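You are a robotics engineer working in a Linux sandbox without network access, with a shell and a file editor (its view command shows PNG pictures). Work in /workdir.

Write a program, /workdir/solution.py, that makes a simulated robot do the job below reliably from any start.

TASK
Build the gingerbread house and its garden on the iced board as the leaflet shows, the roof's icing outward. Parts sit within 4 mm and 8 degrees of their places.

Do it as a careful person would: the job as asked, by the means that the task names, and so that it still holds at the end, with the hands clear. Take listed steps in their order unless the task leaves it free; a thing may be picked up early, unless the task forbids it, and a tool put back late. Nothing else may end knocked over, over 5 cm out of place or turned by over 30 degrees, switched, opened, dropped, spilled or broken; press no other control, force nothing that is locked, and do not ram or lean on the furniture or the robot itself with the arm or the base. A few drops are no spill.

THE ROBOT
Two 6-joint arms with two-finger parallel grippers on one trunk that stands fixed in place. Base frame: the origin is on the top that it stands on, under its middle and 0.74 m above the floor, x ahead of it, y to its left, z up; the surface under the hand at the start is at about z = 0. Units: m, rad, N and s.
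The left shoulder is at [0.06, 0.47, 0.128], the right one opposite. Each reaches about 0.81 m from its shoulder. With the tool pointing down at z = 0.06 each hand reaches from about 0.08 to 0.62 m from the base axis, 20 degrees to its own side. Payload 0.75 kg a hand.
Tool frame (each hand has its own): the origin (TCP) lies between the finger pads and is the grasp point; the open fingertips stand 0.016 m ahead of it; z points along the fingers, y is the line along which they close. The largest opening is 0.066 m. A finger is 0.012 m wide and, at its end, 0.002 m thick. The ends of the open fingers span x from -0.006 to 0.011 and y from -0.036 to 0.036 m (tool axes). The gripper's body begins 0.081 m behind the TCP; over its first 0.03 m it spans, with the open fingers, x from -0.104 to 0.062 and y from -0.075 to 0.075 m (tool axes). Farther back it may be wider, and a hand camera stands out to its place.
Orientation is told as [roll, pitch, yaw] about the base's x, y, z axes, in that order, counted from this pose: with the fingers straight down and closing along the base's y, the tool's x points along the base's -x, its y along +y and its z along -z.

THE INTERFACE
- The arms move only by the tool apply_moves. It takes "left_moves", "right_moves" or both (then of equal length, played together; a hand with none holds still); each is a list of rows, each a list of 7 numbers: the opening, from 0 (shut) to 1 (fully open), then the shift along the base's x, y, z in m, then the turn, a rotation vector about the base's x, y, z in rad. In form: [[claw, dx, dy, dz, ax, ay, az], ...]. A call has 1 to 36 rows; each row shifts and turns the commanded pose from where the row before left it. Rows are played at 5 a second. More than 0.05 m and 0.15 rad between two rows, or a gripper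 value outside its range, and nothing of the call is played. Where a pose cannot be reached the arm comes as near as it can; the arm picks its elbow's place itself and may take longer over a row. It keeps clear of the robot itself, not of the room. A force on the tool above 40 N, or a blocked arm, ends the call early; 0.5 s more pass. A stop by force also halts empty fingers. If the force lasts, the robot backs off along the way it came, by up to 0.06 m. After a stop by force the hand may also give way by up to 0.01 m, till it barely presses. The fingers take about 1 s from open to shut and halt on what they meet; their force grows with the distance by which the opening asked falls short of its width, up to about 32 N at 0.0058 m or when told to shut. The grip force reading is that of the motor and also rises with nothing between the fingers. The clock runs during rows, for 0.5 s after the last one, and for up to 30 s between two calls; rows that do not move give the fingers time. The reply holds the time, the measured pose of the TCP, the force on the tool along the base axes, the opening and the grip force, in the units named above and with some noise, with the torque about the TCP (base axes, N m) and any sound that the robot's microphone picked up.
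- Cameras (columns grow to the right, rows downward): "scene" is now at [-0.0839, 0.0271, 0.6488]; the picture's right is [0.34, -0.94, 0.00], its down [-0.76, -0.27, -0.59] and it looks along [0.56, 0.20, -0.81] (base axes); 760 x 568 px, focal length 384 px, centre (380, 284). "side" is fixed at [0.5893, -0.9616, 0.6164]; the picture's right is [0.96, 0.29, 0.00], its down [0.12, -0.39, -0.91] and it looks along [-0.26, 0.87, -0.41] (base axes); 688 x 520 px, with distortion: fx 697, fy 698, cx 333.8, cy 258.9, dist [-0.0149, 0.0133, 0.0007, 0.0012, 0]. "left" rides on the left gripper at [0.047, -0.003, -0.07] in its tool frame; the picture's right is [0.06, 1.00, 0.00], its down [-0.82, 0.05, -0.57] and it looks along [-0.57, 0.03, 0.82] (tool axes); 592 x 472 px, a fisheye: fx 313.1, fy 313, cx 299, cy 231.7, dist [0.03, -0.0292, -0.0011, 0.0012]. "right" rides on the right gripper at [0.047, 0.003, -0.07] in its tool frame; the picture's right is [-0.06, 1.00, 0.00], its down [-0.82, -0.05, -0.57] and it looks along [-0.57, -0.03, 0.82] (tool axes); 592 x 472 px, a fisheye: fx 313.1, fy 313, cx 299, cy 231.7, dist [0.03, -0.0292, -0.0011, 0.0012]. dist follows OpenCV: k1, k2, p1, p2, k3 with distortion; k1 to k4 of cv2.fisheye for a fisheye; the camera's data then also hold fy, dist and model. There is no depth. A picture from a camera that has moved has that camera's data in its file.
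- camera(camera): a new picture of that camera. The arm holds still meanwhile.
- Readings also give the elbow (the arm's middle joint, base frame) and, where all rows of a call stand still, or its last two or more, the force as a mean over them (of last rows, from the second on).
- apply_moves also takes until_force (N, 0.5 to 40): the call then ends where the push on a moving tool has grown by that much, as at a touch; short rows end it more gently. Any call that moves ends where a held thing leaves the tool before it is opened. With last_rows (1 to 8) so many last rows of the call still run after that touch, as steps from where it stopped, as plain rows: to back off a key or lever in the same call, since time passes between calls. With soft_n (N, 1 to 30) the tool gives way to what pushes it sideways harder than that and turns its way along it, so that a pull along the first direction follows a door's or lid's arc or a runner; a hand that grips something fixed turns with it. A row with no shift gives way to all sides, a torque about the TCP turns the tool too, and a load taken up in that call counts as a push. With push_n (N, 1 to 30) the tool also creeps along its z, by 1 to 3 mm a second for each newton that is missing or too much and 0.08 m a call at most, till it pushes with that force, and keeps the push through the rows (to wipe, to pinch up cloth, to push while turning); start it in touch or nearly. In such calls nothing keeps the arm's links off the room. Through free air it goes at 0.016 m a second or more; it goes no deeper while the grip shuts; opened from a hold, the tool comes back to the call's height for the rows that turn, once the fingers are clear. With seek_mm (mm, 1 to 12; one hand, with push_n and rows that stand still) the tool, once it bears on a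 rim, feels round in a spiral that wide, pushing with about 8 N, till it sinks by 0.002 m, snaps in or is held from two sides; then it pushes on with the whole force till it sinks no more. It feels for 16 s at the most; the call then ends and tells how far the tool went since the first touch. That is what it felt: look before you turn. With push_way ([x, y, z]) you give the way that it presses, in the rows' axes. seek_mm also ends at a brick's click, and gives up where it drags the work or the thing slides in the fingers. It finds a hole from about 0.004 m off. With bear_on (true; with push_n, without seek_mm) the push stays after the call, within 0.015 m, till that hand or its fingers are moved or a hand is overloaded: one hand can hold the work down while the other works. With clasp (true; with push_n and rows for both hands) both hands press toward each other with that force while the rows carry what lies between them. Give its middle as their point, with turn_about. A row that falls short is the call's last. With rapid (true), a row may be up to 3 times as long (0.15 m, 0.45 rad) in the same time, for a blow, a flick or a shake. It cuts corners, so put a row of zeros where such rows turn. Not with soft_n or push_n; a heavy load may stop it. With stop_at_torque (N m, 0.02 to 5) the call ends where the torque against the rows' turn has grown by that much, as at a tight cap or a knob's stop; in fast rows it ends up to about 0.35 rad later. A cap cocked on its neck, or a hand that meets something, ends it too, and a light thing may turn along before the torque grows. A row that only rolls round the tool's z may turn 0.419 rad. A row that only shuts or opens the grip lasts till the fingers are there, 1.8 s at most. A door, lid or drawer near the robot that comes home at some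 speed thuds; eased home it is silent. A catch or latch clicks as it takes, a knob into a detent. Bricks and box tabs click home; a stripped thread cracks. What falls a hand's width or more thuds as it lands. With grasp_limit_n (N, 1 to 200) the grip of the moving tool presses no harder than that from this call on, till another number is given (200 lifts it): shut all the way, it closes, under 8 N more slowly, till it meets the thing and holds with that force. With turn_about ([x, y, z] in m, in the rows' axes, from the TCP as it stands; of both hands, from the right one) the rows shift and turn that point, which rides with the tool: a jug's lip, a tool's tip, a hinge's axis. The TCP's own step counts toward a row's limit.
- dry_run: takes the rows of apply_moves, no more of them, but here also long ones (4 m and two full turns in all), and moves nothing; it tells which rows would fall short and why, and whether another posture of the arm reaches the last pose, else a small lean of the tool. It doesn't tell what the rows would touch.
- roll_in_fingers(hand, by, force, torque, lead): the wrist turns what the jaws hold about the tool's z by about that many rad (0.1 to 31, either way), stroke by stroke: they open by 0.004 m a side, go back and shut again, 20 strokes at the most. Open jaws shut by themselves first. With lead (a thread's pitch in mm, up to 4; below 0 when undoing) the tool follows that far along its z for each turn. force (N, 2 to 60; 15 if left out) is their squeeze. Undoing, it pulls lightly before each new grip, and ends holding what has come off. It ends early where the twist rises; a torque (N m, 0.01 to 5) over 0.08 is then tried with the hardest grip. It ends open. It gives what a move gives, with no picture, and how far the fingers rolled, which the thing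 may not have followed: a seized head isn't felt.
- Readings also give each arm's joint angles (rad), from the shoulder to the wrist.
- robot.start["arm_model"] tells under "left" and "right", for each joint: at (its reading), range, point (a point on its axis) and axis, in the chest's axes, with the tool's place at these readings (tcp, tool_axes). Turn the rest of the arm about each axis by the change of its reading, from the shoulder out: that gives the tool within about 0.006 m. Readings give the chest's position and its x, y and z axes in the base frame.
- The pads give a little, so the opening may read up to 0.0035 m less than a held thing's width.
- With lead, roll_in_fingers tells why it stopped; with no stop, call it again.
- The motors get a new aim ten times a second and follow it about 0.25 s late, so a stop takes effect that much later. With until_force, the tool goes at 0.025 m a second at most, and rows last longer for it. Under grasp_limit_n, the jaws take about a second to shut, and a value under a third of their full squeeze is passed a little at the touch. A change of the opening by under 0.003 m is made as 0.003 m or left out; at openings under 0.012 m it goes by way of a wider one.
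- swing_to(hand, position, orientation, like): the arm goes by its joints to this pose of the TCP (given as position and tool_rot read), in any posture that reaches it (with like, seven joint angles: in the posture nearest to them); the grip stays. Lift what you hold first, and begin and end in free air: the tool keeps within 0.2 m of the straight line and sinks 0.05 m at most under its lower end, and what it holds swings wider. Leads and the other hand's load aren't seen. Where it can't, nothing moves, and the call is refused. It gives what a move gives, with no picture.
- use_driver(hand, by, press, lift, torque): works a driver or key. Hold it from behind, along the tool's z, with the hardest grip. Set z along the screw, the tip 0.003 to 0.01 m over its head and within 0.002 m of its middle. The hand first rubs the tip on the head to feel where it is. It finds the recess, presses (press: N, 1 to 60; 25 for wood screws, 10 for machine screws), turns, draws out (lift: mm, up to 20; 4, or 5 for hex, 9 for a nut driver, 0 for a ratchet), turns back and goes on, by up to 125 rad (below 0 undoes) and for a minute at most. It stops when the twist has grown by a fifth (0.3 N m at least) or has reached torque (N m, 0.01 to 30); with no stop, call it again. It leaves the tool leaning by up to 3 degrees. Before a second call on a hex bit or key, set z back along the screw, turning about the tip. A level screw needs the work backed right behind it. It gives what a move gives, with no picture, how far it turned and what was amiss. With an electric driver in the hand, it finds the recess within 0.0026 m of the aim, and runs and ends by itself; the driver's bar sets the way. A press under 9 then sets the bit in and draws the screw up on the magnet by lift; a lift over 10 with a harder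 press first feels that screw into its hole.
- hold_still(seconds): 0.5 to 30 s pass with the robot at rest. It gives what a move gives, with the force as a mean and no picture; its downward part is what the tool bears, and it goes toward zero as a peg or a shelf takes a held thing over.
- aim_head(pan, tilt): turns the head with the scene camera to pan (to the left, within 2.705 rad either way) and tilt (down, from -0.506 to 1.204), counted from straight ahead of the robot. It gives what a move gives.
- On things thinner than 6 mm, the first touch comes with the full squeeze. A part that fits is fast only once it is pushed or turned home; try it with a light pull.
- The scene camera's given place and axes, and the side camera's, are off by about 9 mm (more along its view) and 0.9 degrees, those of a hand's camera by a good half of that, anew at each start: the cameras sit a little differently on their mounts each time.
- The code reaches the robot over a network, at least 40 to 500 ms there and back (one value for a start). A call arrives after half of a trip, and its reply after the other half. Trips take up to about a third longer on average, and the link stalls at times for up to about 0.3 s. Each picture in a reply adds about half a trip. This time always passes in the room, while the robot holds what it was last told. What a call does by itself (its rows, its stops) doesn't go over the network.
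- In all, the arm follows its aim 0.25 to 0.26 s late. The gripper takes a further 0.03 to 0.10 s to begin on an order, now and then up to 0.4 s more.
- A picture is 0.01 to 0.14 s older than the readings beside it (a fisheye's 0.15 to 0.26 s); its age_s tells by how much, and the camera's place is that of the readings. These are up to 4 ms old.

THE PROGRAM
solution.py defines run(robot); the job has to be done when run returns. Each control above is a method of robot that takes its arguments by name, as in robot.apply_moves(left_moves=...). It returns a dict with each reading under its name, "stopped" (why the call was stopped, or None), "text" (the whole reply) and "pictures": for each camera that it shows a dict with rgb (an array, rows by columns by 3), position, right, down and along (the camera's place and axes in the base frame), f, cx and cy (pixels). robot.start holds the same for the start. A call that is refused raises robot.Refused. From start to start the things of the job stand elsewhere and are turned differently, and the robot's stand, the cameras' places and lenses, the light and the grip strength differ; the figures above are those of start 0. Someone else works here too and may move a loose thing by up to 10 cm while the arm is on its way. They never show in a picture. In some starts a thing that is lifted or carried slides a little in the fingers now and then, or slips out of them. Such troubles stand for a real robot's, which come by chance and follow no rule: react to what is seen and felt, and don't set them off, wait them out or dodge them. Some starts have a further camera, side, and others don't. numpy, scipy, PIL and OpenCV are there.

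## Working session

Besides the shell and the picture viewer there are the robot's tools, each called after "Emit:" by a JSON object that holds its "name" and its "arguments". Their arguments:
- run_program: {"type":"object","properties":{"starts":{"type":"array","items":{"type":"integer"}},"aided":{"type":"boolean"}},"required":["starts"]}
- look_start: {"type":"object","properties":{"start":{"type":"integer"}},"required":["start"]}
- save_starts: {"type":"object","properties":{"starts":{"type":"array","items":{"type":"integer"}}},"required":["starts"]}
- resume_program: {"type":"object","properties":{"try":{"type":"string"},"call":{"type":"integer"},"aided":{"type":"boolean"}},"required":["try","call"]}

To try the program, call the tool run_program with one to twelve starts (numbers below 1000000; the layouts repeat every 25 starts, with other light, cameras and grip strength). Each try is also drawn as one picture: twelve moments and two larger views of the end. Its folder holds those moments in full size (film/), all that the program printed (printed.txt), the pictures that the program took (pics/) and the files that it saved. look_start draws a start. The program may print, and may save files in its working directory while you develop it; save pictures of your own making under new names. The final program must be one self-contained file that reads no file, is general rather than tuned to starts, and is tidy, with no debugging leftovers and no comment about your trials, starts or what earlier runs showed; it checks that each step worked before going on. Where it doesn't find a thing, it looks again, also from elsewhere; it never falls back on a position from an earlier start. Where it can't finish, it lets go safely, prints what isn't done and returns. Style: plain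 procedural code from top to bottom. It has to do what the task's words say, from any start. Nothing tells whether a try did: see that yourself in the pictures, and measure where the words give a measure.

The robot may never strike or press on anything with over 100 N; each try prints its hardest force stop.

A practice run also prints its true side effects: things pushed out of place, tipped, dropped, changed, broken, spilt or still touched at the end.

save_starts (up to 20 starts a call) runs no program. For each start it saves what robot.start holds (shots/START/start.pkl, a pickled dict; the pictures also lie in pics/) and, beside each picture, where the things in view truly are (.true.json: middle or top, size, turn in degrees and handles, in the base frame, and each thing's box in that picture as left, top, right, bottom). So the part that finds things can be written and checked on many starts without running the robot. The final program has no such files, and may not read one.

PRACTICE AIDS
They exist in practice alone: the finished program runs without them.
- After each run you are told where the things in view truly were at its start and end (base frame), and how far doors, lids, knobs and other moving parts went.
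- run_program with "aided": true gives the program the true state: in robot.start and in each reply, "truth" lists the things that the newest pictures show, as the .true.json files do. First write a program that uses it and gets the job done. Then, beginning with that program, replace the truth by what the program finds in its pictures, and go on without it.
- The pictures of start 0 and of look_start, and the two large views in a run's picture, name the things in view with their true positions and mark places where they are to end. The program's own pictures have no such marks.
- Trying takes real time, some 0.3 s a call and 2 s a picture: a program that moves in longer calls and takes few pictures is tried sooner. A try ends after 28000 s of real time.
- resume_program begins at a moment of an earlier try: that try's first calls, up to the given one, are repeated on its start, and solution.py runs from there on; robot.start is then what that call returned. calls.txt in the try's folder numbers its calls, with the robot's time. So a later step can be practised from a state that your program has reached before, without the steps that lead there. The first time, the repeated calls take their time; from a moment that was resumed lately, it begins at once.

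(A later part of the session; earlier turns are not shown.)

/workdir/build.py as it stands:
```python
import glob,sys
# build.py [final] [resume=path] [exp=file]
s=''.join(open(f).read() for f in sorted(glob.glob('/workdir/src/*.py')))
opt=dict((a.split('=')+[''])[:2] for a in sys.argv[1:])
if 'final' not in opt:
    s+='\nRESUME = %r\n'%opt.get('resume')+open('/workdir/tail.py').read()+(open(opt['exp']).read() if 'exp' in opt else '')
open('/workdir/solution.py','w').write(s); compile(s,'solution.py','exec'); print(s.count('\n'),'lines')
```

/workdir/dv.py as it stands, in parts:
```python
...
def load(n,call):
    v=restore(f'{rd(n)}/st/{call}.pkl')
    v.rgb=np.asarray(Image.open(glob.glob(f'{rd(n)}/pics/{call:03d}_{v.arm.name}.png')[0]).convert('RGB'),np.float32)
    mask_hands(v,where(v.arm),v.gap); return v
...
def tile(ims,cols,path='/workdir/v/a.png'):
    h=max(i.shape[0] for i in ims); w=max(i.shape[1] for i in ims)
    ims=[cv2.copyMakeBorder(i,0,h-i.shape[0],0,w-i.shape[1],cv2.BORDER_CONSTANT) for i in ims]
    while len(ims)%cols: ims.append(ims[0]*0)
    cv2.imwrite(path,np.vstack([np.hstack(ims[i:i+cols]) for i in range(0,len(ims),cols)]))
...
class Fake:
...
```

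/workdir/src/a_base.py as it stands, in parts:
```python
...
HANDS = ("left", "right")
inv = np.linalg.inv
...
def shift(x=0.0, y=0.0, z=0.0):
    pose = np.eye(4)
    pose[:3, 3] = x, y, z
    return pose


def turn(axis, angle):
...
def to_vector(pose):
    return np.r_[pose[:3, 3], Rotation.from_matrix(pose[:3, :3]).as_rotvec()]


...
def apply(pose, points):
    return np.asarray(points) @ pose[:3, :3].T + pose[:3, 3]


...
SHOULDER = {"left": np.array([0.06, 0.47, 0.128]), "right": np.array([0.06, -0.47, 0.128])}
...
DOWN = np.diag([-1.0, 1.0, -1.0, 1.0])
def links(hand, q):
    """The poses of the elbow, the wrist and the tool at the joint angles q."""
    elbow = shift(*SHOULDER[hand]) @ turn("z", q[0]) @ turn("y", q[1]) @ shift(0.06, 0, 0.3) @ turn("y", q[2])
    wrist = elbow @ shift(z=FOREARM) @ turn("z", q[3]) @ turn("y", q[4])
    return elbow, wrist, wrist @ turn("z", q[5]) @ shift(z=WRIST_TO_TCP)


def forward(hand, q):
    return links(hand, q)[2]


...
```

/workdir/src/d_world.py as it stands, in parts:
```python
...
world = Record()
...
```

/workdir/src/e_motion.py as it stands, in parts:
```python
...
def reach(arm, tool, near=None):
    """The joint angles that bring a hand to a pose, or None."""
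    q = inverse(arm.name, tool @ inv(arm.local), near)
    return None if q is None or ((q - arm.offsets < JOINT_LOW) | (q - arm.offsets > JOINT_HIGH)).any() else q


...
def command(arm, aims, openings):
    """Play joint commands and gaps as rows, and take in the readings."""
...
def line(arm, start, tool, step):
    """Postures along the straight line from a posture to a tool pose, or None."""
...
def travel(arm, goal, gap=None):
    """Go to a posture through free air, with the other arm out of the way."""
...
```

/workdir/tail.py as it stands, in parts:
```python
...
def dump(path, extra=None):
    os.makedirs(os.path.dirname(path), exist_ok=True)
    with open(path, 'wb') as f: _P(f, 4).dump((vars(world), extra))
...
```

Emit:
{"name": "run_program", "arguments": {"starts": [0,15]}}

```text
start 0: the program ran to its end; ended at 82 s after 22 calls; force stops 0; side effects: none; picture: runs/010_start0/film.png
truly, at the start (base frame, m): iced house board middle [0.227, 0.148, 0.008], turned 93.0 degrees; gingerbread side wall middle [0.245, 0.432, 0.048], turned -83.0 degrees; gingerbread roof panel middle [0.325, 0.442, 0.05], turned -83.0 degrees; gingerbread door gable middle [0.404, 0.452, 0.07], turned -83.0 degrees; lower tree half middle [0.341, -0.083, 0.042], turned -91.0 degrees; pointed tree half middle [0.386, -0.083, 0.051], turned -91.0 degrees; gingerbread side wall middle [0.285, 0.437, 0.048], turned -83.0 degrees; gingerbread roof panel middle [0.364, 0.447, 0.05], turned -83.0 degrees; gingerbread window gable middle [0.444, 0.458, 0.07], turned -83.0 degrees; lower tree half middle [0.34, -0.167, 0.042], turned -91.0 degrees; pointed tree half middle [0.385, -0.167, 0.051], turned -91.0 degrees; gingerbread man middle [0.296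, -0.08, 0.047], turned -91.0 degrees; gingerbread fence middle [0.295, -0.16, 0.034], turned -91.0 degrees; lollipop middle [0.382, 0.071, 0.009], turned 118.0 degrees; lollipop middle [0.494, -0.142, 0.009], turned 35.0 degrees; striped candy stick middle [0.246, -0.124, 0.03], turned -91.0 degrees
truly, at the end (base frame, m): iced house board middle [0.227, 0.148, 0.008], turned 93.0 degrees; gingerbread side wall middle [0.245, 0.432, 0.048], turned -83.0 degrees; gingerbread roof panel middle [0.325, 0.442, 0.05], turned -83.0 degrees; gingerbread door gable middle [0.404, 0.452, 0.07], turned -83.0 degrees; lower tree half middle [0.341, -0.083, 0.042], turned -91.0 degrees; pointed tree half middle [0.386, -0.083, 0.051], turned -91.0 degrees; gingerbread side wall middle [0.285, 0.437, 0.048], turned -83.0 degrees; gingerbread roof panel middle [0.364, 0.447, 0.05], turned -83.0 degrees; gingerbread window gable middle [0.444, 0.458, 0.07], turned -83.0 degrees; lower tree half middle [0.34, -0.167, 0.042], turned -91.0 degrees; pointed tree half middle [0.385, -0.167, 0.051], turned -91.0 degrees; gingerbread man middle [0.296, -0.08, 0.047], turned -91.0 degrees; gingerbread fence middle [0.295, -0.16, 0.034], turned -91.0 degrees; lollipop middle [0.382, 0.071, 0.009], turned 118.0 degrees; lollipop middle [0.494, -0.142, 0.009], turned 35.0 degrees; striped candy stick middle [0.246, -0.124, 0.03], turned -91.0 degrees
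      ~^^^^^^^^^^^^
  File "solution.py", line 1275, in _
    t = time.process_time(); g(arm, goal, *a); say(f'travel {arm.name}', mm(where(arm))[:3], 'err', mm(inv(forward(arm.name, goal)) @ arm.on.local), f'cpu {time.process_time() - t:.1f}')
                             ~^^^^^^^^^^^^^^^
  File "solution.py", line 1032, in travel
    follow(arm, path, gap)
    ~~~~~~^^^^^^^^^^^^^^^^
  File "solution.py", line 985, in follow
    command(arm, aims + aims[-1:] * rest, openings[:1] + openings + openings[-1:] * rest)
    ~~~~~~~^^^^^^^^^^^^^^^^^^^^^^^^^^^^^^^^^^^^^^^^^^^^^^^^^^^^^^^^^^^^^^^^^^^^^^^^^^^^^^
  File "solution.py", line 968, in command
    raise Trouble(f"the {arm.name} arm was stopped: {reply['stopped']}")
<run_path>.Trouble: the left arm was stopped: stopped in row 20 (left hand): the arm was blocked (upper arm on something outside); the commanded pose is now the measured one

calls 22 real 61 cpu 11 sim 81.8

start 15: the program ran to its end; ended at 395 s after 156 calls; force stops 0; side effects: none; picture: runs/010_start15/film.png
truly, at the start (base frame, m): iced house board middle [0.338, 0.135, 0.008], turned -89.0 degrees; gingerbread side wall middle [0.221, 0.408, 0.048], turned -95.0 degrees; gingerbread roof panel middle [0.3, 0.402, 0.05], turned -95.0 degrees; gingerbread door gable middle [0.38, 0.395, 0.07], turned -95.0 degrees; lower tree half middle [0.322, -0.082, 0.042], turned -93.0 degrees; pointed tree half middle [0.367, -0.085, 0.051], turned -93.0 degrees; gingerbread side wall middle [0.26, 0.405, 0.048], turned -95.0 degrees; gingerbread roof panel middle [0.34, 0.399, 0.05], turned -95.0 degrees; gingerbread window gable middle [0.42, 0.392, 0.07], turned -95.0 degrees; lower tree half middle [0.318, -0.166, 0.042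], turned -93.0 degrees; pointed tree half middle [0.363, -0.168, 0.051], turned -93.0 degrees; gingerbread man middle [0.278, -0.078, 0.047], turned -93.0 degrees; gingerbread fence middle [0.274, -0.158, 0.034], turned -93.0 degrees; lollipop middle [0.169, -0.025, 0.009], turned 9.0 degrees; lollipop middle [0.393, -0.251, 0.009], turned -72.0 degrees; striped candy stick middle [0.226, -0.12, 0.03], turned -93.0 degrees
truly, at the end (base frame, m): iced house board middle [0.338, 0.135, 0.008], turned -89.0 degrees; gingerbread side wall middle [0.221, 0.408, 0.048], turned -95.0 degrees; gingerbread roof panel middle [0.3, 0.402, 0.05], turned -95.0 degrees; gingerbread door gable middle [0.38, 0.395, 0.07], turned -95.0 degrees; lower tree half middle [0.322, -0.082, 0.042], turned -93.0 degrees; pointed tree half middle [0.367, -0.085, 0.051], turned -93.0 degrees; gingerbread side wall middle [0.26, 0.405, 0.048], turned -95.0 degrees; gingerbread roof panel middle [0.34, 0.399, 0.05], turned -95.0 degrees; gingerbread window gable middle [0.42, 0.392, 0.07], turned -95.0 degrees; lower tree half middle [0.318, -0.166, 0.042], turned -93.0 degrees; pointed tree half middle [0.363, -0.168, 0.051], turned -93.0 degrees; gingerbread man middle [0.278, -0.078, 0.047], turned -93.0 degrees; gingerbread fence middle [0.274, -0.158, 0.034], turned -93.0 degrees; lollipop middle [0.169, -0.025, 0.009], turned 9.0 degrees; lollipop middle [0.393, -0.251, 0.009], turned -72.0 degrees; striped candy stick middle [0.226, -0.12, 0.03], turned -93.0 degrees
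calls 156 real 258 cpu 33 sim 394.9
```

```bash
cd /workdir; head -52 runs/010_start0/log.txt | cut -c1-170; python - <<'EOF'
from dv import *
M=pickle.load(open('runs/010_start0/moves.pkl','rb'))
for m in M[-4:]:
    e=links(m[1],m[5])[0]
    print(m[0],m[1],m[2],m[5],'elbow',e[:3,3]*1000,apply(shift(*SHOULDER['left'])@turn('z',m[5][0])@turn('y',m[5][1]),(0,0,.3))*1000, m[6])
EOF
```

```text
[1] travel right [ 299.9 -299.8  275.7] err [ 0.1   0.2  -5.7  -0.69  0.23 -0.29] cpu 0.0
[2] travel left [301.3 297.8 270.6] err [-1.3  -2.2  -0.6   0.29 -0.   -0.11] cpu 0.0
[3] travel left [327.1 210.7 245.4] err [-2.73  1.44  2.04 -0.6  -0.35 -0.51] cpu 0.0
[4]   fingers 4l 160/0.82 [-1.14  5.42 -7.65 -0.42  0.09  0.23]
[4]   discover 4l board True 467/0.88 223/0.50 467/0.88 465/0.88 [218.95 151.78  -0.    -0.     0.    91.27]
[5] travel left [361.65 426.41 255.44] err [ 0.14  2.57 -1.22  0.14  0.07  0.08] cpu 0.0
[6]   fingers 6l 185/0.94 [-1.18  5.46 -7.69 -0.41  0.11  0.24]
[6]   discover 6l rack True 876/0.90 473/0.51 872/0.89 837/0.84 [338.15 446.1   -0.    -0.    -0.   -83.53]
[7] travel right [ 329.5 -216.4  306.6] err [-1.63 -0.24  3.59 -0.05 -0.04  1.35] cpu 0.0
[8]   fingers 8r 196/1.00 [-0.08  2.39 -5.73 -0.19 -0.16  0.35]
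[8]   discover 8r tray True 732/0.79 696/0.76 279/0.30 734/0.80 [ 351.74 -128.44    0.01   -0.      0.    -91.01]
[10] travel left [ 44.02 223.29 238.97] err [ 1.19 -1.18 -1.95  0.82 -0.33  0.57] cpu 0.1
[11]   fingers 11l 181/0.92 [-1.18  5.45 -7.7  -0.41  0.11  0.25]
[11]   sight 11l board ok 534/0.86 s4 [-0.69  0.19 -0.51 -0.23 -0.79  0.15]
[11]   sight 11l rack NO 0/0.00 0/0.00 0/0.00 0/0.00
[11]   sight 11l tray ok 603/0.72 602/0.72 602/0.72 602/0.72 s3 [ -3.48 -15.22  -0.42   0.     0.06   0.58]
[12] travel right [ 298.18 -300.75  272.66] err [ 1.83 -0.76 -2.67 -0.22  0.13 -0.68] cpu 0.0
[14] travel left [201.51 457.37 249.22] err [-1.14  1.2   1.76  0.02  1.22 -0.3 ] cpu 2.2
[15]   fingers 15l 192/0.98 [-1.18  5.47 -7.66 -0.39  0.11  0.24]
[15]   sight 15l board ok 311/0.81 311/0.81 311/0.81 311/0.81 s3 [ 0.5  -2.52 -0.29 -0.24  0.02  0.14]
[15]   sight 15l rack ok 515/0.88 s1 [ 0.5   0.71 -0.53  0.   -0.04 -0.06]
[15]   sight 15l tray NO 94/0.97 94/0.96 94/0.96 93/0.96
[17] travel left [276.65  95.67 271.97] err [-3.54  3.18 -1.99  1.37 -0.15 -0.77] cpu 0.1
[18]   fingers 18l 180/0.92 [-1.2   5.47 -7.68 -0.4   0.12  0.23]
[18]   sight 18l board ok 471/0.86 s5 [-2.25  2.05 -0.53  0.2   0.24 -0.08]
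[18]   sight 18l rack ok 552/0.84 552/0.84 552/0.84 552/0.84 s2 [ 0.05  0.03 -0.57 -0.03 -0.08 -0.02]
[18]   sight 18l tray ok 396/0.71 396/0.71 396/0.71 396/0.71 s1 [ 0.17 -0.52  0.23  0.01 -0.01 -0.04]
[20] travel left [197.89 450.16 252.95] err [ 1.11 -2.    7.97  3.95  1.25 -0.65] cpu 0.2
[21]   fingers 21l 184/0.94 [-1.15  5.47 -7.72 -0.41  0.09  0.22]
[21]   sight 21l board NO 79/0.24 77/0.23 77/0.23 172/0.50
[21]   sight 21l rack ok 167/0.21 142/0.17 151/0.18 717/0.90 s99 [ 2.69 15.13  7.36  1.16 -0.36  0.02]
[21]   sight 21l tray NO 0/0.00 0/0.00 0/0.00 0/0.00
[22] REPLY stopped in row 20 (left hand): the arm was blocked (upper arm on something outside); the commanded pose is now the measured one []
[22] Traceback (most recent call last):
  File "solution.py", line 1289, in run
    _run(_Robot(robot))
    ~~~~^^^^^^^^^^^^^^^
  File "solution.py", line 1196, in run
    survey()
    ~~~~~~^^
  File "solution.py", line 1250, in <lambda>
    globals()[name] = lambda *a, **k: f(g, *a, **k)
                                      ~^^^^^^^^^^^^
  File "solution.py", line 1278, in _
    r = g()
  File "solution.py", line 1134, in survey
    calibrate(views)
    ~~~~~~~~~^^^^^^^
  File "solution.py", line 1108, in calibrate
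    travel(arm, taken[-1], (WIDEST, 0.04, WIDEST)[k % 3])
    ~~~~~~^^^^^^^^^^^^^^^^^^^^^^^^^^^^^^^^^^^^^^^^^^^^^^^
  File "solution.py", line 1250, in <lambda>
17 left 5 [-1.11  0.44  0.82  0.12  2.03  2.2 ] elbow [140.4  307.39 374.36] [116.31 356.11 399.77] [-7.5, 14.2, -8.3]
19 left 36 [ 0.31 -0.79  1.56 -0.54  1.95 -0.5 ] elbow [-103.43  418.33  381.41] [-143.62  405.62  338.7 ] [1.6, -1.1, 5.8]
20 left 26 [ 4.59 -1.27  2.42 -2.34  4.39 -0.75] elbow [ 92.88 736.32 274.95] [ 95.08 754.12 217.69] [0.3, 1.8, 5.8]
22 left 36 [-3.52 -0.99  2.05  0.98  3.9  -4.65] elbow [262.06 388.95 342.94] [292.66 376.68 292.81] [-0.3, -0.4, 1.2]
```

```bash
cd /workdir && grep -n "offsets" -A4 runs/010_start15/log.txt | cut -c1-170; grep -A200 surveyed runs/010_start15/log.txt | cut -c1-200 | head -64
```

```text
135:[43] left offsets [-0.64 -0.04 -0.02  1.37  2.83 -2.33] sd [0.08 0.08 0.11 0.08 0.11 0.12]
136:[43] right offsets [ 0.35 -0.03  0.27 -1.09  1.73 -0.4 ] sd [0.07 0.08 0.12 0.09 0.12 0.13]
137-[43] board [328.4  133.51   0.17   0.06  -0.05 -89.2 ]
138-[43] rack [310.09 399.48   0.19   0.03  -0.02 -94.66]
139-[43] tray [ 310.87 -125.67    0.12    0.04   -0.01  -92.69]
140-[43] surveyed 128
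[43] surveyed 128
[44] travel left [372.76 196.66 125.56] err [-4.79 -3.56  4.42 -3.72 -1.95 -1.15] cpu 0.0
[45]   sight 45l board ok 294/1.00 s6 [-1.28 -0.45  0.25 -0.11  0.   -0.06]
[46] glide 0.01 [-0.96  1.86 -0.63] [-0.45 -0.13  0.37] dq [ 4.94 -2.2   5.37 -6.9   2.07 13.99] lead [  8.81 -40.16  53.15  15.72 -79.67  -1.89]
[47] glide 0 [-0.59  0.1  -0.71] [ 0.31 -0.21 -0.13] dq [-3.91  0.03  2.39  7.14 -1.19 -8.92] lead [ 12.8  -16.24  50.82   8.53 -78.38   7.18]
[48] glide 0 [ 1.43 -0.23  1.17] [-0.12 -0.12 -0.12] dq [  2.4    4.04 -10.14  -1.22   8.78   0.64] lead [ 17.43 -20.28  43.97   1.74 -79.14  14.59]
[49] glide 0 [-1.14  0.51 -2.52] [-0.01 -0.17  0.06] dq [-1.37  0.93  7.53  1.03 -5.71 -0.52] lead [ 11.83 -41.2   53.47   8.7  -81.39   7.17]
[50] glide 0 [1.1  0.08 1.31] [-0.02  0.29 -0.23] dq [ 3.   -1.84 -1.8  -2.54 -0.82 -0.05] lead [ 15.87 -39.38  38.3    3.22 -72.53   6.77]
[51] glide -0.004 [-1.42  0.17 -0.6 ] [ 0.2  -0.22  0.29] dq [-4.32 -1.61  4.4   5.36 -0.75 -1.27] lead [ 13.23 -13.81  50.93   5.85 -79.72   7.86]
[52] glide -0.01 [ 0.05  0.89 -0.03] [-0.26 -0.06 -0.18] dq [ 3.54  0.04  0.01 -4.25  2.79  2.19] lead [ 16.74 -13.88  50.95   2.07 -82.46  12.65]
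[53]   sight 53l board ok 263/1.00 s6 [-0.7  -0.31  0.31 -0.04 -0.05 -0.01]
[55] travel left [350.96 191.14 126.92] err [-3.11 -1.67  1.82 -0.13 -3.49 -0.51] cpu 0.1
[56]   sight 56l board ok 358/0.97 s2 [-0.41  0.67 -0.45  0.16  0.18 -0.08]
[57] glide 0.01 [-1.29  1.3  -0.15] [-0.12  0.12  0.14] dq [-0.14 -4.37  8.68  1.43 -1.52  3.45] lead [ 29.19  14.57   4.97 -22.58   2.83  22.57]
[58] glide 0 [ 0.06 -0.02  0.18] [ 0.08 -0.23 -0.06] dq [ 0.08 -2.94  3.    0.13 -4.22 -0.89] lead [ 28.93  17.56   1.89 -22.33  -0.95  23.43]
[59] glide 0 [ 0.95 -0.43  0.08] [ 0.08 -0.28 -0.06] dq [ 0.44 -0.17 -1.71  0.55 -3.19 -0.83] lead [ 28.56  17.73 -13.41 -22.74  10.24  24.26]
[60] glide 0 [-1.37  1.26 -1.81] [-0.02  0.57 -0.19] dq [ 1.4   1.99  6.4  -2.28  1.39 -1.03] lead [ 27.58  15.6   -2.85 -19.83   8.85  25.28]
[61] glide 0 [ 2.24 -1.63  0.21] [ 0.21 -0.54  0.47] dq [ 0.5   2.34 -8.02 -0.22 -4.41  7.47] lead [ 21.66  -8.57 -11.89 -14.4    5.27  17.8 ]
[62] glide -0.004 [-1.92  0.58 -0.52] [-0.46  0.29 -0.44] dq [-3.9  -0.49  4.5   4.09  3.04 -9.44] lead [ 26.02  15.97   0.54 -18.36   2.23  19.21]
[63] glide -0.01 [-0.71 -0.93  0.17] [0.4  0.15 0.28] dq [ 0.57 -0.07  0.45 -7.23 -0.21  4.07] lead [ 28.06  16.06   0.04 -19.03   2.44  23.13]
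[64]   sight 64l board ok 307/0.97 s2 [ 0.01  0.21 -0.22  0.09  0.1  -0.04]
[66] travel left [333.14 209.76 131.21] err [ 1.11 -1.85 -0.79  0.02 -0.58  0.21] cpu 0.0
[67]   sight 67l board ok 276/0.91 s5 [-0.21 -0.27 -0.05  0.11  0.   -0.09]
[68] glide 0.01 [-0.15  2.31  0.58] [ 0.34 -0.19 -0.01] dq [ 6.68 -6.95  7.75 -5.11 -2.57  6.71] lead [ 23.05  27.35 -10.17  -2.36  10.18   9.61]
[69] glide 0 [ 0.21 -1.29 -1.31] [-0.02 -0.1  -0.09] dq [-1.65  3.7  -1.27 -0.56 -3.99 -3.38] lead [17.61 23.57 -8.77 -1.68 14.02 12.94]
[70] glide 0 [ 0.23  1.69 -0.22] [-0.15  0.36 -0.11] dq [ 1.07  0.36  1.39  4.71  3.31 -1.59] lead [ 23.52  -0.82 -10.12  -6.91  18.67  22.51]
[71] glide 0 [ 0.77 -3.37  3.23] [-0.08 -0.44  0.18] dq [ -3.61   0.5  -13.58  -2.11   5.6    0.9 ] lead [ 20.08  -1.01 -13.46  -7.5    4.98  21.58]
[72] glide 0 [ 0.21  2.78 -2.45] [-0.15  0.24 -0.1 ] dq [ 3.11 -0.81 10.72  4.68 -6.96 -0.05] lead [23.91  0.24 -7.09 -4.1  11.84 13.59]
[73] glide -0.004 [-0.91 -2.07  0.56] [ 0.13 -0.21 -0.07] dq [-3.33  0.16 -2.91 -4.22  0.21 -3.68] lead [ 20.2   22.79 -21.12  -7.82  11.57  17.25]
[74] glide -0.01 [0.11 2.18 0.34] [-0.15  0.23 -0.12] dq [ 1.96 -2.95  4.05  4.31  1.82 -0.9 ] lead [25.19 25.69 -8.09 -4.07  9.66 26.11]
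[75]   sight 75l board ok 227/0.94 s4 [ 0.04  0.27 -0.23  0.17  0.06  0.01]
[77] travel left [347.44 199.53 131.02] err [-2.1  -0.63 -1.29 -1.6  -2.86 -0.76] cpu 0.1
[78]   sight 78l board ok 320/0.98 s5 [-0.89 -0.43  0.38 -0.11 -0.    0.01]
[79] glide 0.01 [-2.42  0.11 -0.43] [ 0.27 -0.46  0.72] dq [-7.7  -1.16  2.03  8.95  5.96  0.18] lead [ 12.95  -9.46  44.74  13.28 -74.24   1.93]
[80] glide 0 [0.79 1.71 0.37] [ 0.13  0.16 -0.3 ] dq [ 4.01 -3.92  4.2   1.19 -3.27 -1.89] lead [ 16.05  -5.62  40.58   3.99 -70.84  11.96]
[81] glide 0 [-1.09 -2.02  0.03] [-0.66 -0.33  0.46] dq [ -0.41   6.    -8.77 -12.14  10.72  14.32] lead [  9.52 -11.67  32.38  16.07 -73.49  -2.28]
[82] glide 0 [ 0.69 -0.85  1.01] [0.15 0.56 0.09] dq [-0.91 -3.57  2.33  1.01 -8.84  0.15] lead [ 10.06 -32.14  47.07  23.02 -72.6  -10.38]
[83] glide 0 [ 0.81  1.02 -0.65] [ 0.17 -0.25 -0.64] dq [  1.54   2.6   -1.64   4.21   2.75 -11.98] lead [ 15.02 -10.77  31.72  10.77 -67.3    1.8 ]
[84] glide -0.004 [-1.49  0.05 -0.64] [ 0.08 -0.3  -0.23] dq [ -3.99   0.18   1.4    3.79   3.23 -10.07] lead [ 12.05 -10.98  47.34   6.94 -78.48  11.92]
[85] glide -0.01 [1.38 0.5  0.58] [0.04 0.21 0.18] dq [ 3.61 -0.78 -0.6  -0.87 -2.18  7.25] lead [ 15.49 -10.23  47.96   7.76 -76.24   4.74]
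[86]   sight 86l board ok 259/0.99 s3 [-0.75 -0.22 -0.04 -0.02  0.03  0.  ]
[88] travel left [302.64 162.25 127.45] err [-1.15  0.25  2.96 -2.68 -2.62 -0.3 ] cpu 0.1
[89]   sight 89l board ok 316/0.92 s3 [-0.52  0.35  0.25  0.19  0.1  -0.03]
[90] glide 0.01 [-0.64 -1.45  0.96] [ 0.65 -0.28 -0.12] dq [  2.59  -0.16  -3.24 -12.71   1.14   4.53] lead [ 29.61  18.53 -15.22 -15.11  15.86  33.3 ]
[91] glide 0 [-1.09  1.06 -1.9 ] [-0.44  0.3   0.04] dq [-4.94 -0.1   7.09  9.17 -3.42 -7.49] lead [ 27.46  18.56  -5.26 -16.05  11.27  32.65]
[92] glide 0 [0.94 0.11 0.84] [0.41 0.06 0.02] dq [ 5.44  2.08 -5.92 -7.02  6.37  8.16] lead [ 28.98  16.36 -16.32 -16.95  12.9   32.44]
[93] glide 0 [-0.75  0.15 -0.57] [-0.19 -0.09  0.06] dq [-2.75 -2.41  5.43  3.08 -5.18 -2.88] lead [ 24.72  -3.05  -4.73 -11.98  10.08  27.29]
[94] glide 0 [ 0.49  0.42 -0.4 ] [ 0.   -0.25  0.01] dq [ 2.14 -2.18  4.45 -1.02 -6.5   2.65] lead [ 29.57  23.12 -26.18 -18.94  24.58  32.62]
[95] glide -0.004 [ 0.17 -0.06 -0.19] [-0.33  0.31 -0.  ] dq [-3.22  3.14 -3.66  7.22  4.58 -5.81] lead [ 25.76  19.95  -5.5  -18.09  11.99  30.38]
[96] glide -0.01 [ 0.12  0.28 -0.16] [0.35 0.05 0.17] dq [ 3.63  1.13 -1.03 -6.15  2.12  8.95] lead [ 29.09  18.79  -4.45 -19.84   9.86  29.37]
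[97]   sight 97l board ok 280/0.91 s2 [-0.21 -0.01  0.06  0.1   0.05 -0.02]
[99] travel left [296.48 298.24 273.21] err [ 3.56 -1.76 -3.23 -1.32 -0.15 -0.12] cpu 0.0
[100] travel right [ 272.61 -162.68  167.4 ] err [-4.06 -1.7   0.63 -1.68 -2.38 -1.43] cpu 0.0
[101]   sight 101r tray ok 580/0.86 s0 [-0.1  -0.34  0.05 -0.03  0.04  0.04]
[102] glide 0.01 [-0.62  0.19  0.34] [ 0.17 -0.07  0.14] dq [ 0.06 -1.13 -0.55  5.4   1.08 -2.04] lead [-14.41   3.71  38.95  -5.42 -77.12   5.86]
[103] glide 0 [ 0.3  -1.62  0.12] [-0.17  0.02  0.55] dq [-1.73 -3.66  3.38 -2.91  1.2  10.42] lead [-12.62   7.34  35.59  -2.44 -78.34  -4.63]
[104] glide 0 [-0.6   1.31  1.16] [0.28 0.35 0.1 ] dq [ 2.4  -2.29  0.44 -0.05 -5.3   3.44] lead [ -9.81   9.62  18.16   5.64 -73.05 -16.1 ]
[105] glide 0 [0.93 0.31 0.26] [ 0.16  0.03 -0.13] dq [ -4.13   1.05  -1.79   6.53  -2.59 -11.13] lead [-12.68   8.57  20.39  -0.93 -62.46  -4.98]
[106] glide 0 [-2.   -2.04  0.43] [-0.05 -0.35  0.03] dq [ 1.93 -7.17  3.36  4.58  9.71 -2.18] lead [ -7.61  -8.26  31.8   -6.92 -72.18   5.17]
[107] glide -0.004 [ 1.18  0.58 -2.33] [-0.21 -0.04  0.35] dq [-0.39  8.24 -0.12 -7.73 -5.08 13.55] lead [-14.22   7.48  31.93   0.86 -75.11  -8.42]
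[108] glide -0.01 [0.36 1.   1.44] [ 0.06  0.04 -0.53] dq [  0.02   0.57  -5.66   3.18   3.57 -12.88] lead [-14.64   6.9   37.59  -2.3  -78.69  -3.56]
[109]   sight 109r tray ok 542/0.82 541/0.82 543/0.82 541/0.82 s1 [ 0.35 -0.18 -0.   -0.01 -0.02  0.  ]
[112] travel right [ 287.6  -168.14  163.6 ] err [-5.73  0.17  4.47 -2.55 -1.6  -0.07] cpu 0.0
[113]   sight 113r tray ok 375/0.72 375/0.72 375/0.72 375/0.72 s2 [ 0.22  1.1  -0.51  0.18 -0.07  0.02]
```

```bash
cd /workdir && python - <<'EOF'
from dv import *
M=pickle.load(open('runs/010_start15/moves.pkl','rb'))
d=Fake(15).start; print(d['left_tool_rot'],d['right_tool_rot'],d['left_position'],d['right_position'])
for m in M:
    if m[2]<10 and m[0]>3: continue
    A,R=forward(m[1],m[4]),forward(m[1],m[5])
    print(m[0],m[1][0],m[2],m[5],'lead',np.round((m[4]-m[5])*1000),'pos',np.round((A[:3,3]-R[:3,3])*1000,1),'rot tool',np.round(to_vector(inv(R)@A)[3:]*1000))
EOF
grep -v "sight\|fingers\|glide\|travel" runs/010_start15/log.txt | cut -c1-200 | head
```

```text
[0.013, 0.009, -0.002] [-0.014, 0.01, 0.005] [0.2716, 0.2268, 0.3332] [0.3518, -0.0298, 0.2103]
1 r 22 [ 0.6  -0.21  1.64  0.01  1.71  0.6 ] lead [  8. -11.  28. -11. -20.  10.] pos [-2.  -1.  -5.2] rot tool [ 7. -8.  3.]
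2 l 9 [-0.61 -0.21  1.66 -0.    1.69 -0.61] lead [ 0. -7.  5.  0. -4. -2.] pos [-0.7  0.7  0.8] rot tool [ 4. -6. -2.]
3 l 9 [-0.58  0.19  1.33 -0.39  1.85 -0.99] lead [ -2.   8. -12.  -5.   6.  -3.] pos [ 0.5 -2.2  0.7] rot tool [-0.  5.  2.]
9 l 17 [-1.43  0.45  0.88  0.32  1.92 -1.63] lead [  9.   2. -16.  -7.   3.  -3.] pos [ 2.8 -0.7  2.9] rot tool [  7.   9. -13.]
11 l 36 [ 0.47 -1.11  2.34 -0.4   1.38 -2.93] lead [ 47. -14.  26. -43.  -9.  43.] pos [ 1.4 -0.6 -3.6] rot tool [-14.  21.  -6.]
14 l 36 [ 0.5  -1.    1.85 -0.53  1.49 -2.88] lead [-1587.   769.    53.   825.  -399.  5104.] pos [  52.  -272.9 -194.4] rot tool [ -97. -491.  239.]
15 l 36 [-1.06 -0.23  1.29 -0.07  1.84 -0.15] lead [ -34.    2.  605.  368. -748. 2377.] pos [  79.   -31.7 -159.4] rot tool [-378.  284. 2482.]
16 l 12 [-0.93 -0.38  2.04 -0.09  1.3  -0.23] lead [-162.  147. -139.  386. -205. 2452.] pos [ 59.6 -63.6  20.6] rot tool [-483.  207. 2711.]
18 l 24 [-0.24 -0.93  2.09  0.05  1.62  1.28] lead [ 34.  13.  23.   7. -12.  28.] pos [ 3.7  5.7 -8.8] rot tool [19. 25. -3.]
20 l 34 [-0.37  0.57  0.63 -0.64  2.03 -2.02] lead [ 23. -51. 107.  -8. -72.  54.] pos [ 3.1  5.1 -3. ] rot tool [28. 35.  8.]
22 l 20 [-1.16 -0.1   1.74  0.3   1.76 -1.96] lead [ 27. -48.  52.  -7. -62.  13.] pos [ 4.   7.4 -3.2] rot tool [ 42.  31. -10.]
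24 l 10 [-0.63 -0.25  1.68  0.01  1.6  -0.61] lead [ 55. -10.  13. -47. -22.  47.] pos [ 5.   5.5 -0.2] rot tool [45.  5. -7.]
25 r 36 [ 1.21 -0.79  2.29 -0.38  1.08 -1.35] lead [ 137. -153.  212. -188. -182. -303.] pos [-13.   -1.6 -20.4] rot tool [ 196.   59. -527.]
28 r 24 [ 1.36  0.72  0.57 -0.4   1.53 -1.81] lead [  6. -57. 118. -15. -96.  32.] pos [-1.3  1.6 -0.6] rot tool [39. 20.  1.]
30 r 36 [0.79 0.02 1.47 0.11 1.27 0.37] lead [-624. -719.  873.  561. -213. 2410.] pos [ -74.3 -181.3  -35.5] rot tool [  447.  -352. -3006.]
31 r 36 [ 0.24 -0.64  2.23  0.57  1.1   2.66] lead [-74. -60. 108. 105. -48. 121.] pos [ -6.   -7.5 -13.1] rot tool [ 28.  69. 250.]
34 r 29 [ 1.27 -0.1   1.83 -0.01  0.73  1.17] lead [ -3.  15.  -9.  14.  -7. -19.] pos [ 0.9  4.5 -2.1] rot tool [-4.  6. -6.]
36 r 35 [ 0.82 -0.24  1.59  0.04  1.41 -2.55] lead [ -6. -37.  53.  11. -70. -11.] pos [-0.2 -0.2 -0.8] rot tool [37. 41. -3.]
38 r 36 [ 1.15  0.33  0.96 -0.08  1.37  1.13] lead [ 134.  266. -304.  -47.   16. 1569.] pos [-38.8  85.8 -36.5] rot tool [ -30.   28. 1447.]
39 r 17 [ 1.29  0.64  0.57 -0.15  1.46  2.7 ] lead [ -9. -40.  83.  22. -70.  -3.] pos [ 1.1  0.4 -1.3] rot tool [ 6. 31.  2.]
41 r 25 [ 0.59 -0.27  1.74  0.06  1.6   0.62] lead [ 5. -1. 13. -7. -7. -3.] pos [-0.9 -0.4 -3.9] rot tool [ 8.  1. -7.]
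44 l 23 [-0.68  0.24  1.6  -0.09  1.27 -2.67] lead [ 14. -18.  41.   1. -78.  12.] pos [ 7.2  2.4 -3.8] rot tool [28. 49. -3.]
55 l 25 [-0.67  0.48  1.29 -0.19  1.76 -0.34] lead [ 29.  10.  -3. -22.   1.  26.] pos [ 6.1  5.2 -2.6] rot tool [30. 13.  2.]
66 l 10 [-0.79  0.25  1.58  0.06  1.49  0.36] lead [23. -3. -3. -8.  8. 24.] pos [4.4 6.  2.2] rot tool [12. -2.  0.]
77 l 31 [-0.72  0.08  1.8  -0.08  1.08 -2.9 ] lead [ 12. -34.  47.  14. -69.   2.] pos [5.  6.1 1.3] rot tool [29. 52. -4.]
88 l 29 [-0.91  0.13  1.74  0.02  1.18  0.23] lead [ 25.  19. -19. -20.  17.  38.] pos [ 6.2  2.5 -2.2] rot tool [21. 13.  5.]
99 l 15 [-0.63 -0.21  1.65 -0.    1.66 -0.6 ] lead [ 57. -11.  20. -38. -13.  50.] pos [ 3.9  9.  -2.4] rot tool [33. 14. -4.]
100 r 33 [ 1.08 -0.2   2.08 -0.29  0.79 -2.58] lead [ -7.   3.  38.  -0. -76.  -4.] pos [ 1.1  2.6 -8.9] rot tool [23. 27. -6.]
111 r 36 [0.83 0.34 1.38 0.19 1.79 0.33] lead [ 2. 18. -9. -9. -4. -1.] pos [ 3.   1.6 -5.3] rot tool [11.  2.  1.]
123 r 21 [ 1.25  0.26  1.46 -0.37  1.48 -1.4 ] lead [  7. -35.  50. -25. -59.  19.] pos [ 0.9 -0.9  1.4] rot tool [51. 16.  3.]
134 r 21 [0.88 0.18 1.54 0.06 1.5  0.37] lead [  1.  -7.   7. -11.  -6.   6.] pos [ 0.8 -1.6  0.6] rot tool [  8. -10.   3.]
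156 r 10 [ 0.6  -0.2   1.64  0.03  1.67  0.61] lead [  2. -13.  22. -11.  -4.  -5.] pos [-3.  -3.9 -2.9] rot tool [12. -2. -6.]
[4]   discover 4l board True 436/0.85 159/0.36 436/0.85 171/0.39 [330.38 135.05  -0.01  -0.    -0.   -88.93]
[6]   discover 6l rack True 701/0.82 415/0.48 701/0.82 410/0.47 [309.16 401.07   0.04  -0.    -0.   -94.44]
[8]   discover 8r tray True 710/0.79 703/0.78 708/0.79 308/0.34 [ 319.28 -122.09   -0.      0.      0.    -94.3 ]
[14] REPLY None ['left hand out of reach, approached as far as the arm can: row 12 (row 12: joint 6 at its end (1 is at the shoulder); short by 0.006 m and 0.017 rad)']
[43] left offsets [-0.64 -0.04 -0.02  1.37  2.83 -2.33] sd [0.08 0.08 0.11 0.08 0.11 0.12]
[43] right offsets [ 0.35 -0.03  0.27 -1.09  1.73 -0.4 ] sd [0.07 0.08 0.12 0.09 0.12 0.13]
[43] board [328.4  133.51   0.17   0.06  -0.05 -89.2 ]
[43] rack [310.09 399.48   0.19   0.03  -0.02 -94.66]
[43] tray [ 310.87 -125.67    0.12    0.04   -0.01  -92.69]
[43] surveyed 128
```

```bash
cd /workdir && python - <<'EOF'
from dv import *
M=pickle.load(open('runs/010_start15/moves.pkl','rb'))
W=380; ims=[]
for hand in HANDS:
  for j in range(6):
    im=np.full((300,280,3),255,np.uint8); k=4 if j in(1,2) else 7
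    cv2.line(im,(0,150),(280,150),(200,200,200)); cv2.line(im,(140,0),(140,300),(200,200,200)); cv2.line(im,(0,290),(280,10),(200,200,200))
    for t in range(-40,41,5): cv2.line(im,(140+t*k,147),(140+t*k,153),(0,0,0))
    for p,a,b in zip(M,M[1:],M[2:]):
        if not(p[1]==a[1]==b[1]==hand) or b[2]>9: continue
        da=(b[4]-a[4])[j]*1000; dr=(b[5]-a[5])[j]*1000; prev=np.sign((a[4]-p[4])[j])
        s=prev if prev else 1
        cv2.circle(im,(int(140+k*da*s),int(150-k*dr*s)),2,(0,0,255) if s>0 else (255,0,0),-1)
    cv2.putText(im,f'{hand} {j}',(5,20),0,.6,(0,0,0),1); ims.append(im)
tile(ims,6)
EOF
```

```text
(no output)
```

View /workdir/v/a.png

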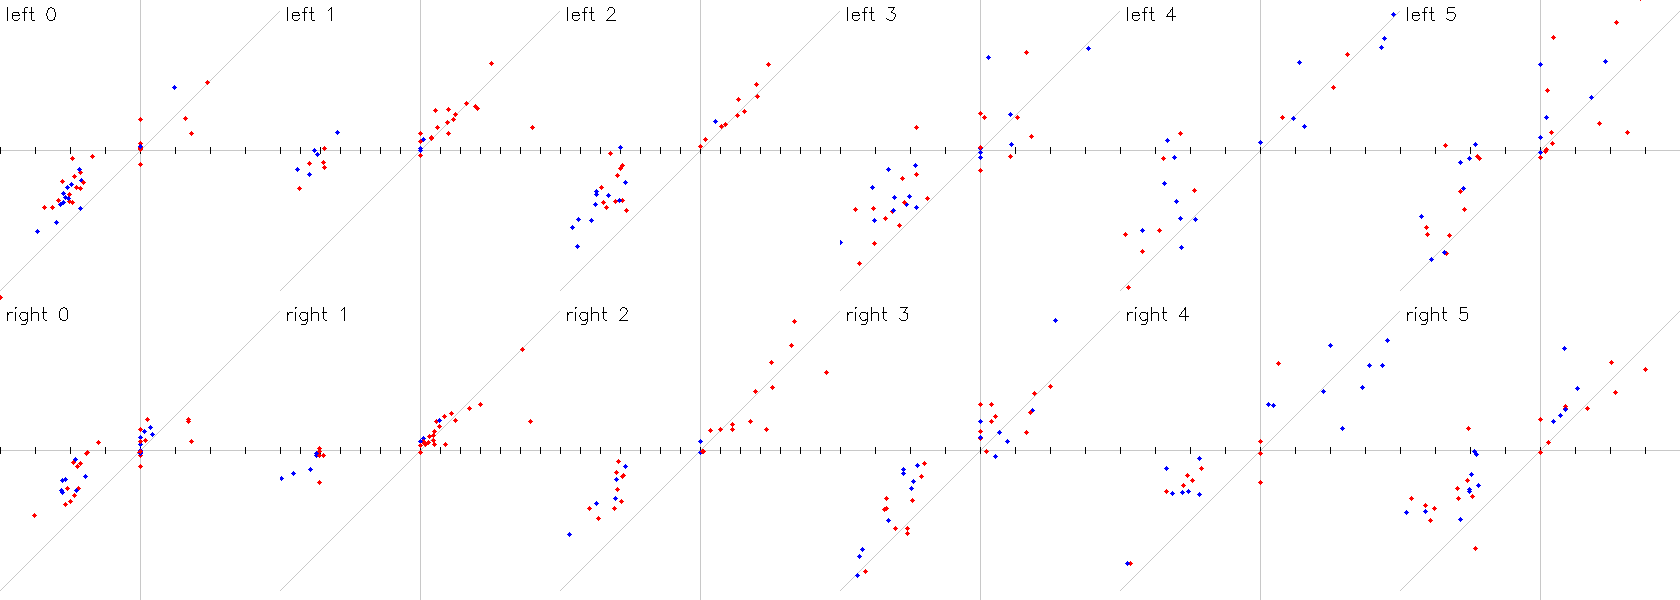

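```bash
cd /workdir && cat > exp2.py <<'EOF'
def survey(): pass
def experiment():
    arm=world.arms[0]; world.floor=0
    T=shift(.3,.15,.2)@turn('z',-1.)@turn('y',.2)@DOWN
    travel(world.arms[1],world.arms[1].home); travel(arm,reach(arm,T))
    out=[]
    for j,st in ((0,1),(1,3),(2,3),(3,1.5),(4,1.5),(5,1.5)):
        a0,r0=arm.aim.copy(),arm.reading.copy()
        for d in [1]*11+[-1]*13:
            a=arm.aim.copy(); a[j]+=d*st/1000; command(arm,[a,a],[.066]*2); out.append((j,(arm.aim-a0)[j]*1000,(arm.reading-r0)*1000))
    pickle.dump(out,open('out.pkl','wb'))
EOF
python build.py exp=exp2.py
```

```text
1305 lines
```

Emit:
{"name": "run_program", "arguments": {"starts": [15]}}

```text
start 15: the program ran to its end; ended at 196 s after 146 calls; force stops 0; side effects: none; picture: runs/011_start15/film.png
truly, at the start (base frame, m): iced house board middle [0.338, 0.135, 0.008], turned -89.0 degrees; gingerbread side wall middle [0.221, 0.408, 0.048], turned -95.0 degrees; gingerbread roof panel middle [0.3, 0.402, 0.05], turned -95.0 degrees; gingerbread door gable middle [0.38, 0.395, 0.07], turned -95.0 degrees; lower tree half middle [0.322, -0.082, 0.042], turned -93.0 degrees; pointed tree half middle [0.367, -0.085, 0.051], turned -93.0 degrees; gingerbread side wall middle [0.26, 0.405, 0.048], turned -95.0 degrees; gingerbread roof panel middle [0.34, 0.399, 0.05], turned -95.0 degrees; gingerbread window gable middle [0.42, 0.392, 0.07], turned -95.0 degrees; lower tree half middle [0.318, -0.166, 0.042], turned -93.0 degrees; pointed tree half middle [0.363, -0.168, 0.051], turned -93.0 degrees; gingerbread man middle [0.278, -0.078, 0.047], turned -93.0 degrees; gingerbread fence middle [0.274, -0.158, 0.034], turned -93.0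 degrees; lollipop middle [0.169, -0.025, 0.009], turned 9.0 degrees; lollipop middle [0.393, -0.251, 0.009], turned -72.0 degrees; striped candy stick middle [0.226, -0.12, 0.03], turned -93.0 degrees
truly, at the end (base frame, m): iced house board middle [0.338, 0.135, 0.008], turned -89.0 degrees; gingerbread side wall middle [0.221, 0.408, 0.048], turned -95.0 degrees; gingerbread roof panel middle [0.3, 0.402, 0.05], turned -95.0 degrees; gingerbread door gable middle [0.38, 0.395, 0.07], turned -95.0 degrees; lower tree half middle [0.322, -0.082, 0.042], turned -93.0 degrees; pointed tree half middle [0.367, -0.085, 0.051], turned -93.0 degrees; gingerbread side wall middle [0.26, 0.405, 0.048], turned -95.0 degrees; gingerbread roof panel middle [0.34, 0.399, 0.05], turned -95.0 degrees; gingerbread window gable middle [0.42, 0.392, 0.07], turned -95.0 degrees; lower tree half middle [0.318, -0.166, 0.042], turned -93.0 degrees; pointed tree half middle [0.363, -0.168, 0.051], turned -93.0 degrees; gingerbread man middle [0.278, -0.078, 0.047], turned -93.0 degrees; gingerbread fence middle [0.274, -0.158, 0.034], turned -93.0 degrees; lollipop middle [0.169, -0.025, 0.009], turned 9.0 degrees; lollipop middle [0.393, -0.251, 0.009], turned -72.0 degrees; striped candy stick middle [0.226, -0.12, 0.03], turned -93.0 degrees
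calls 146 real 100 cpu 1 sim 195.8
```

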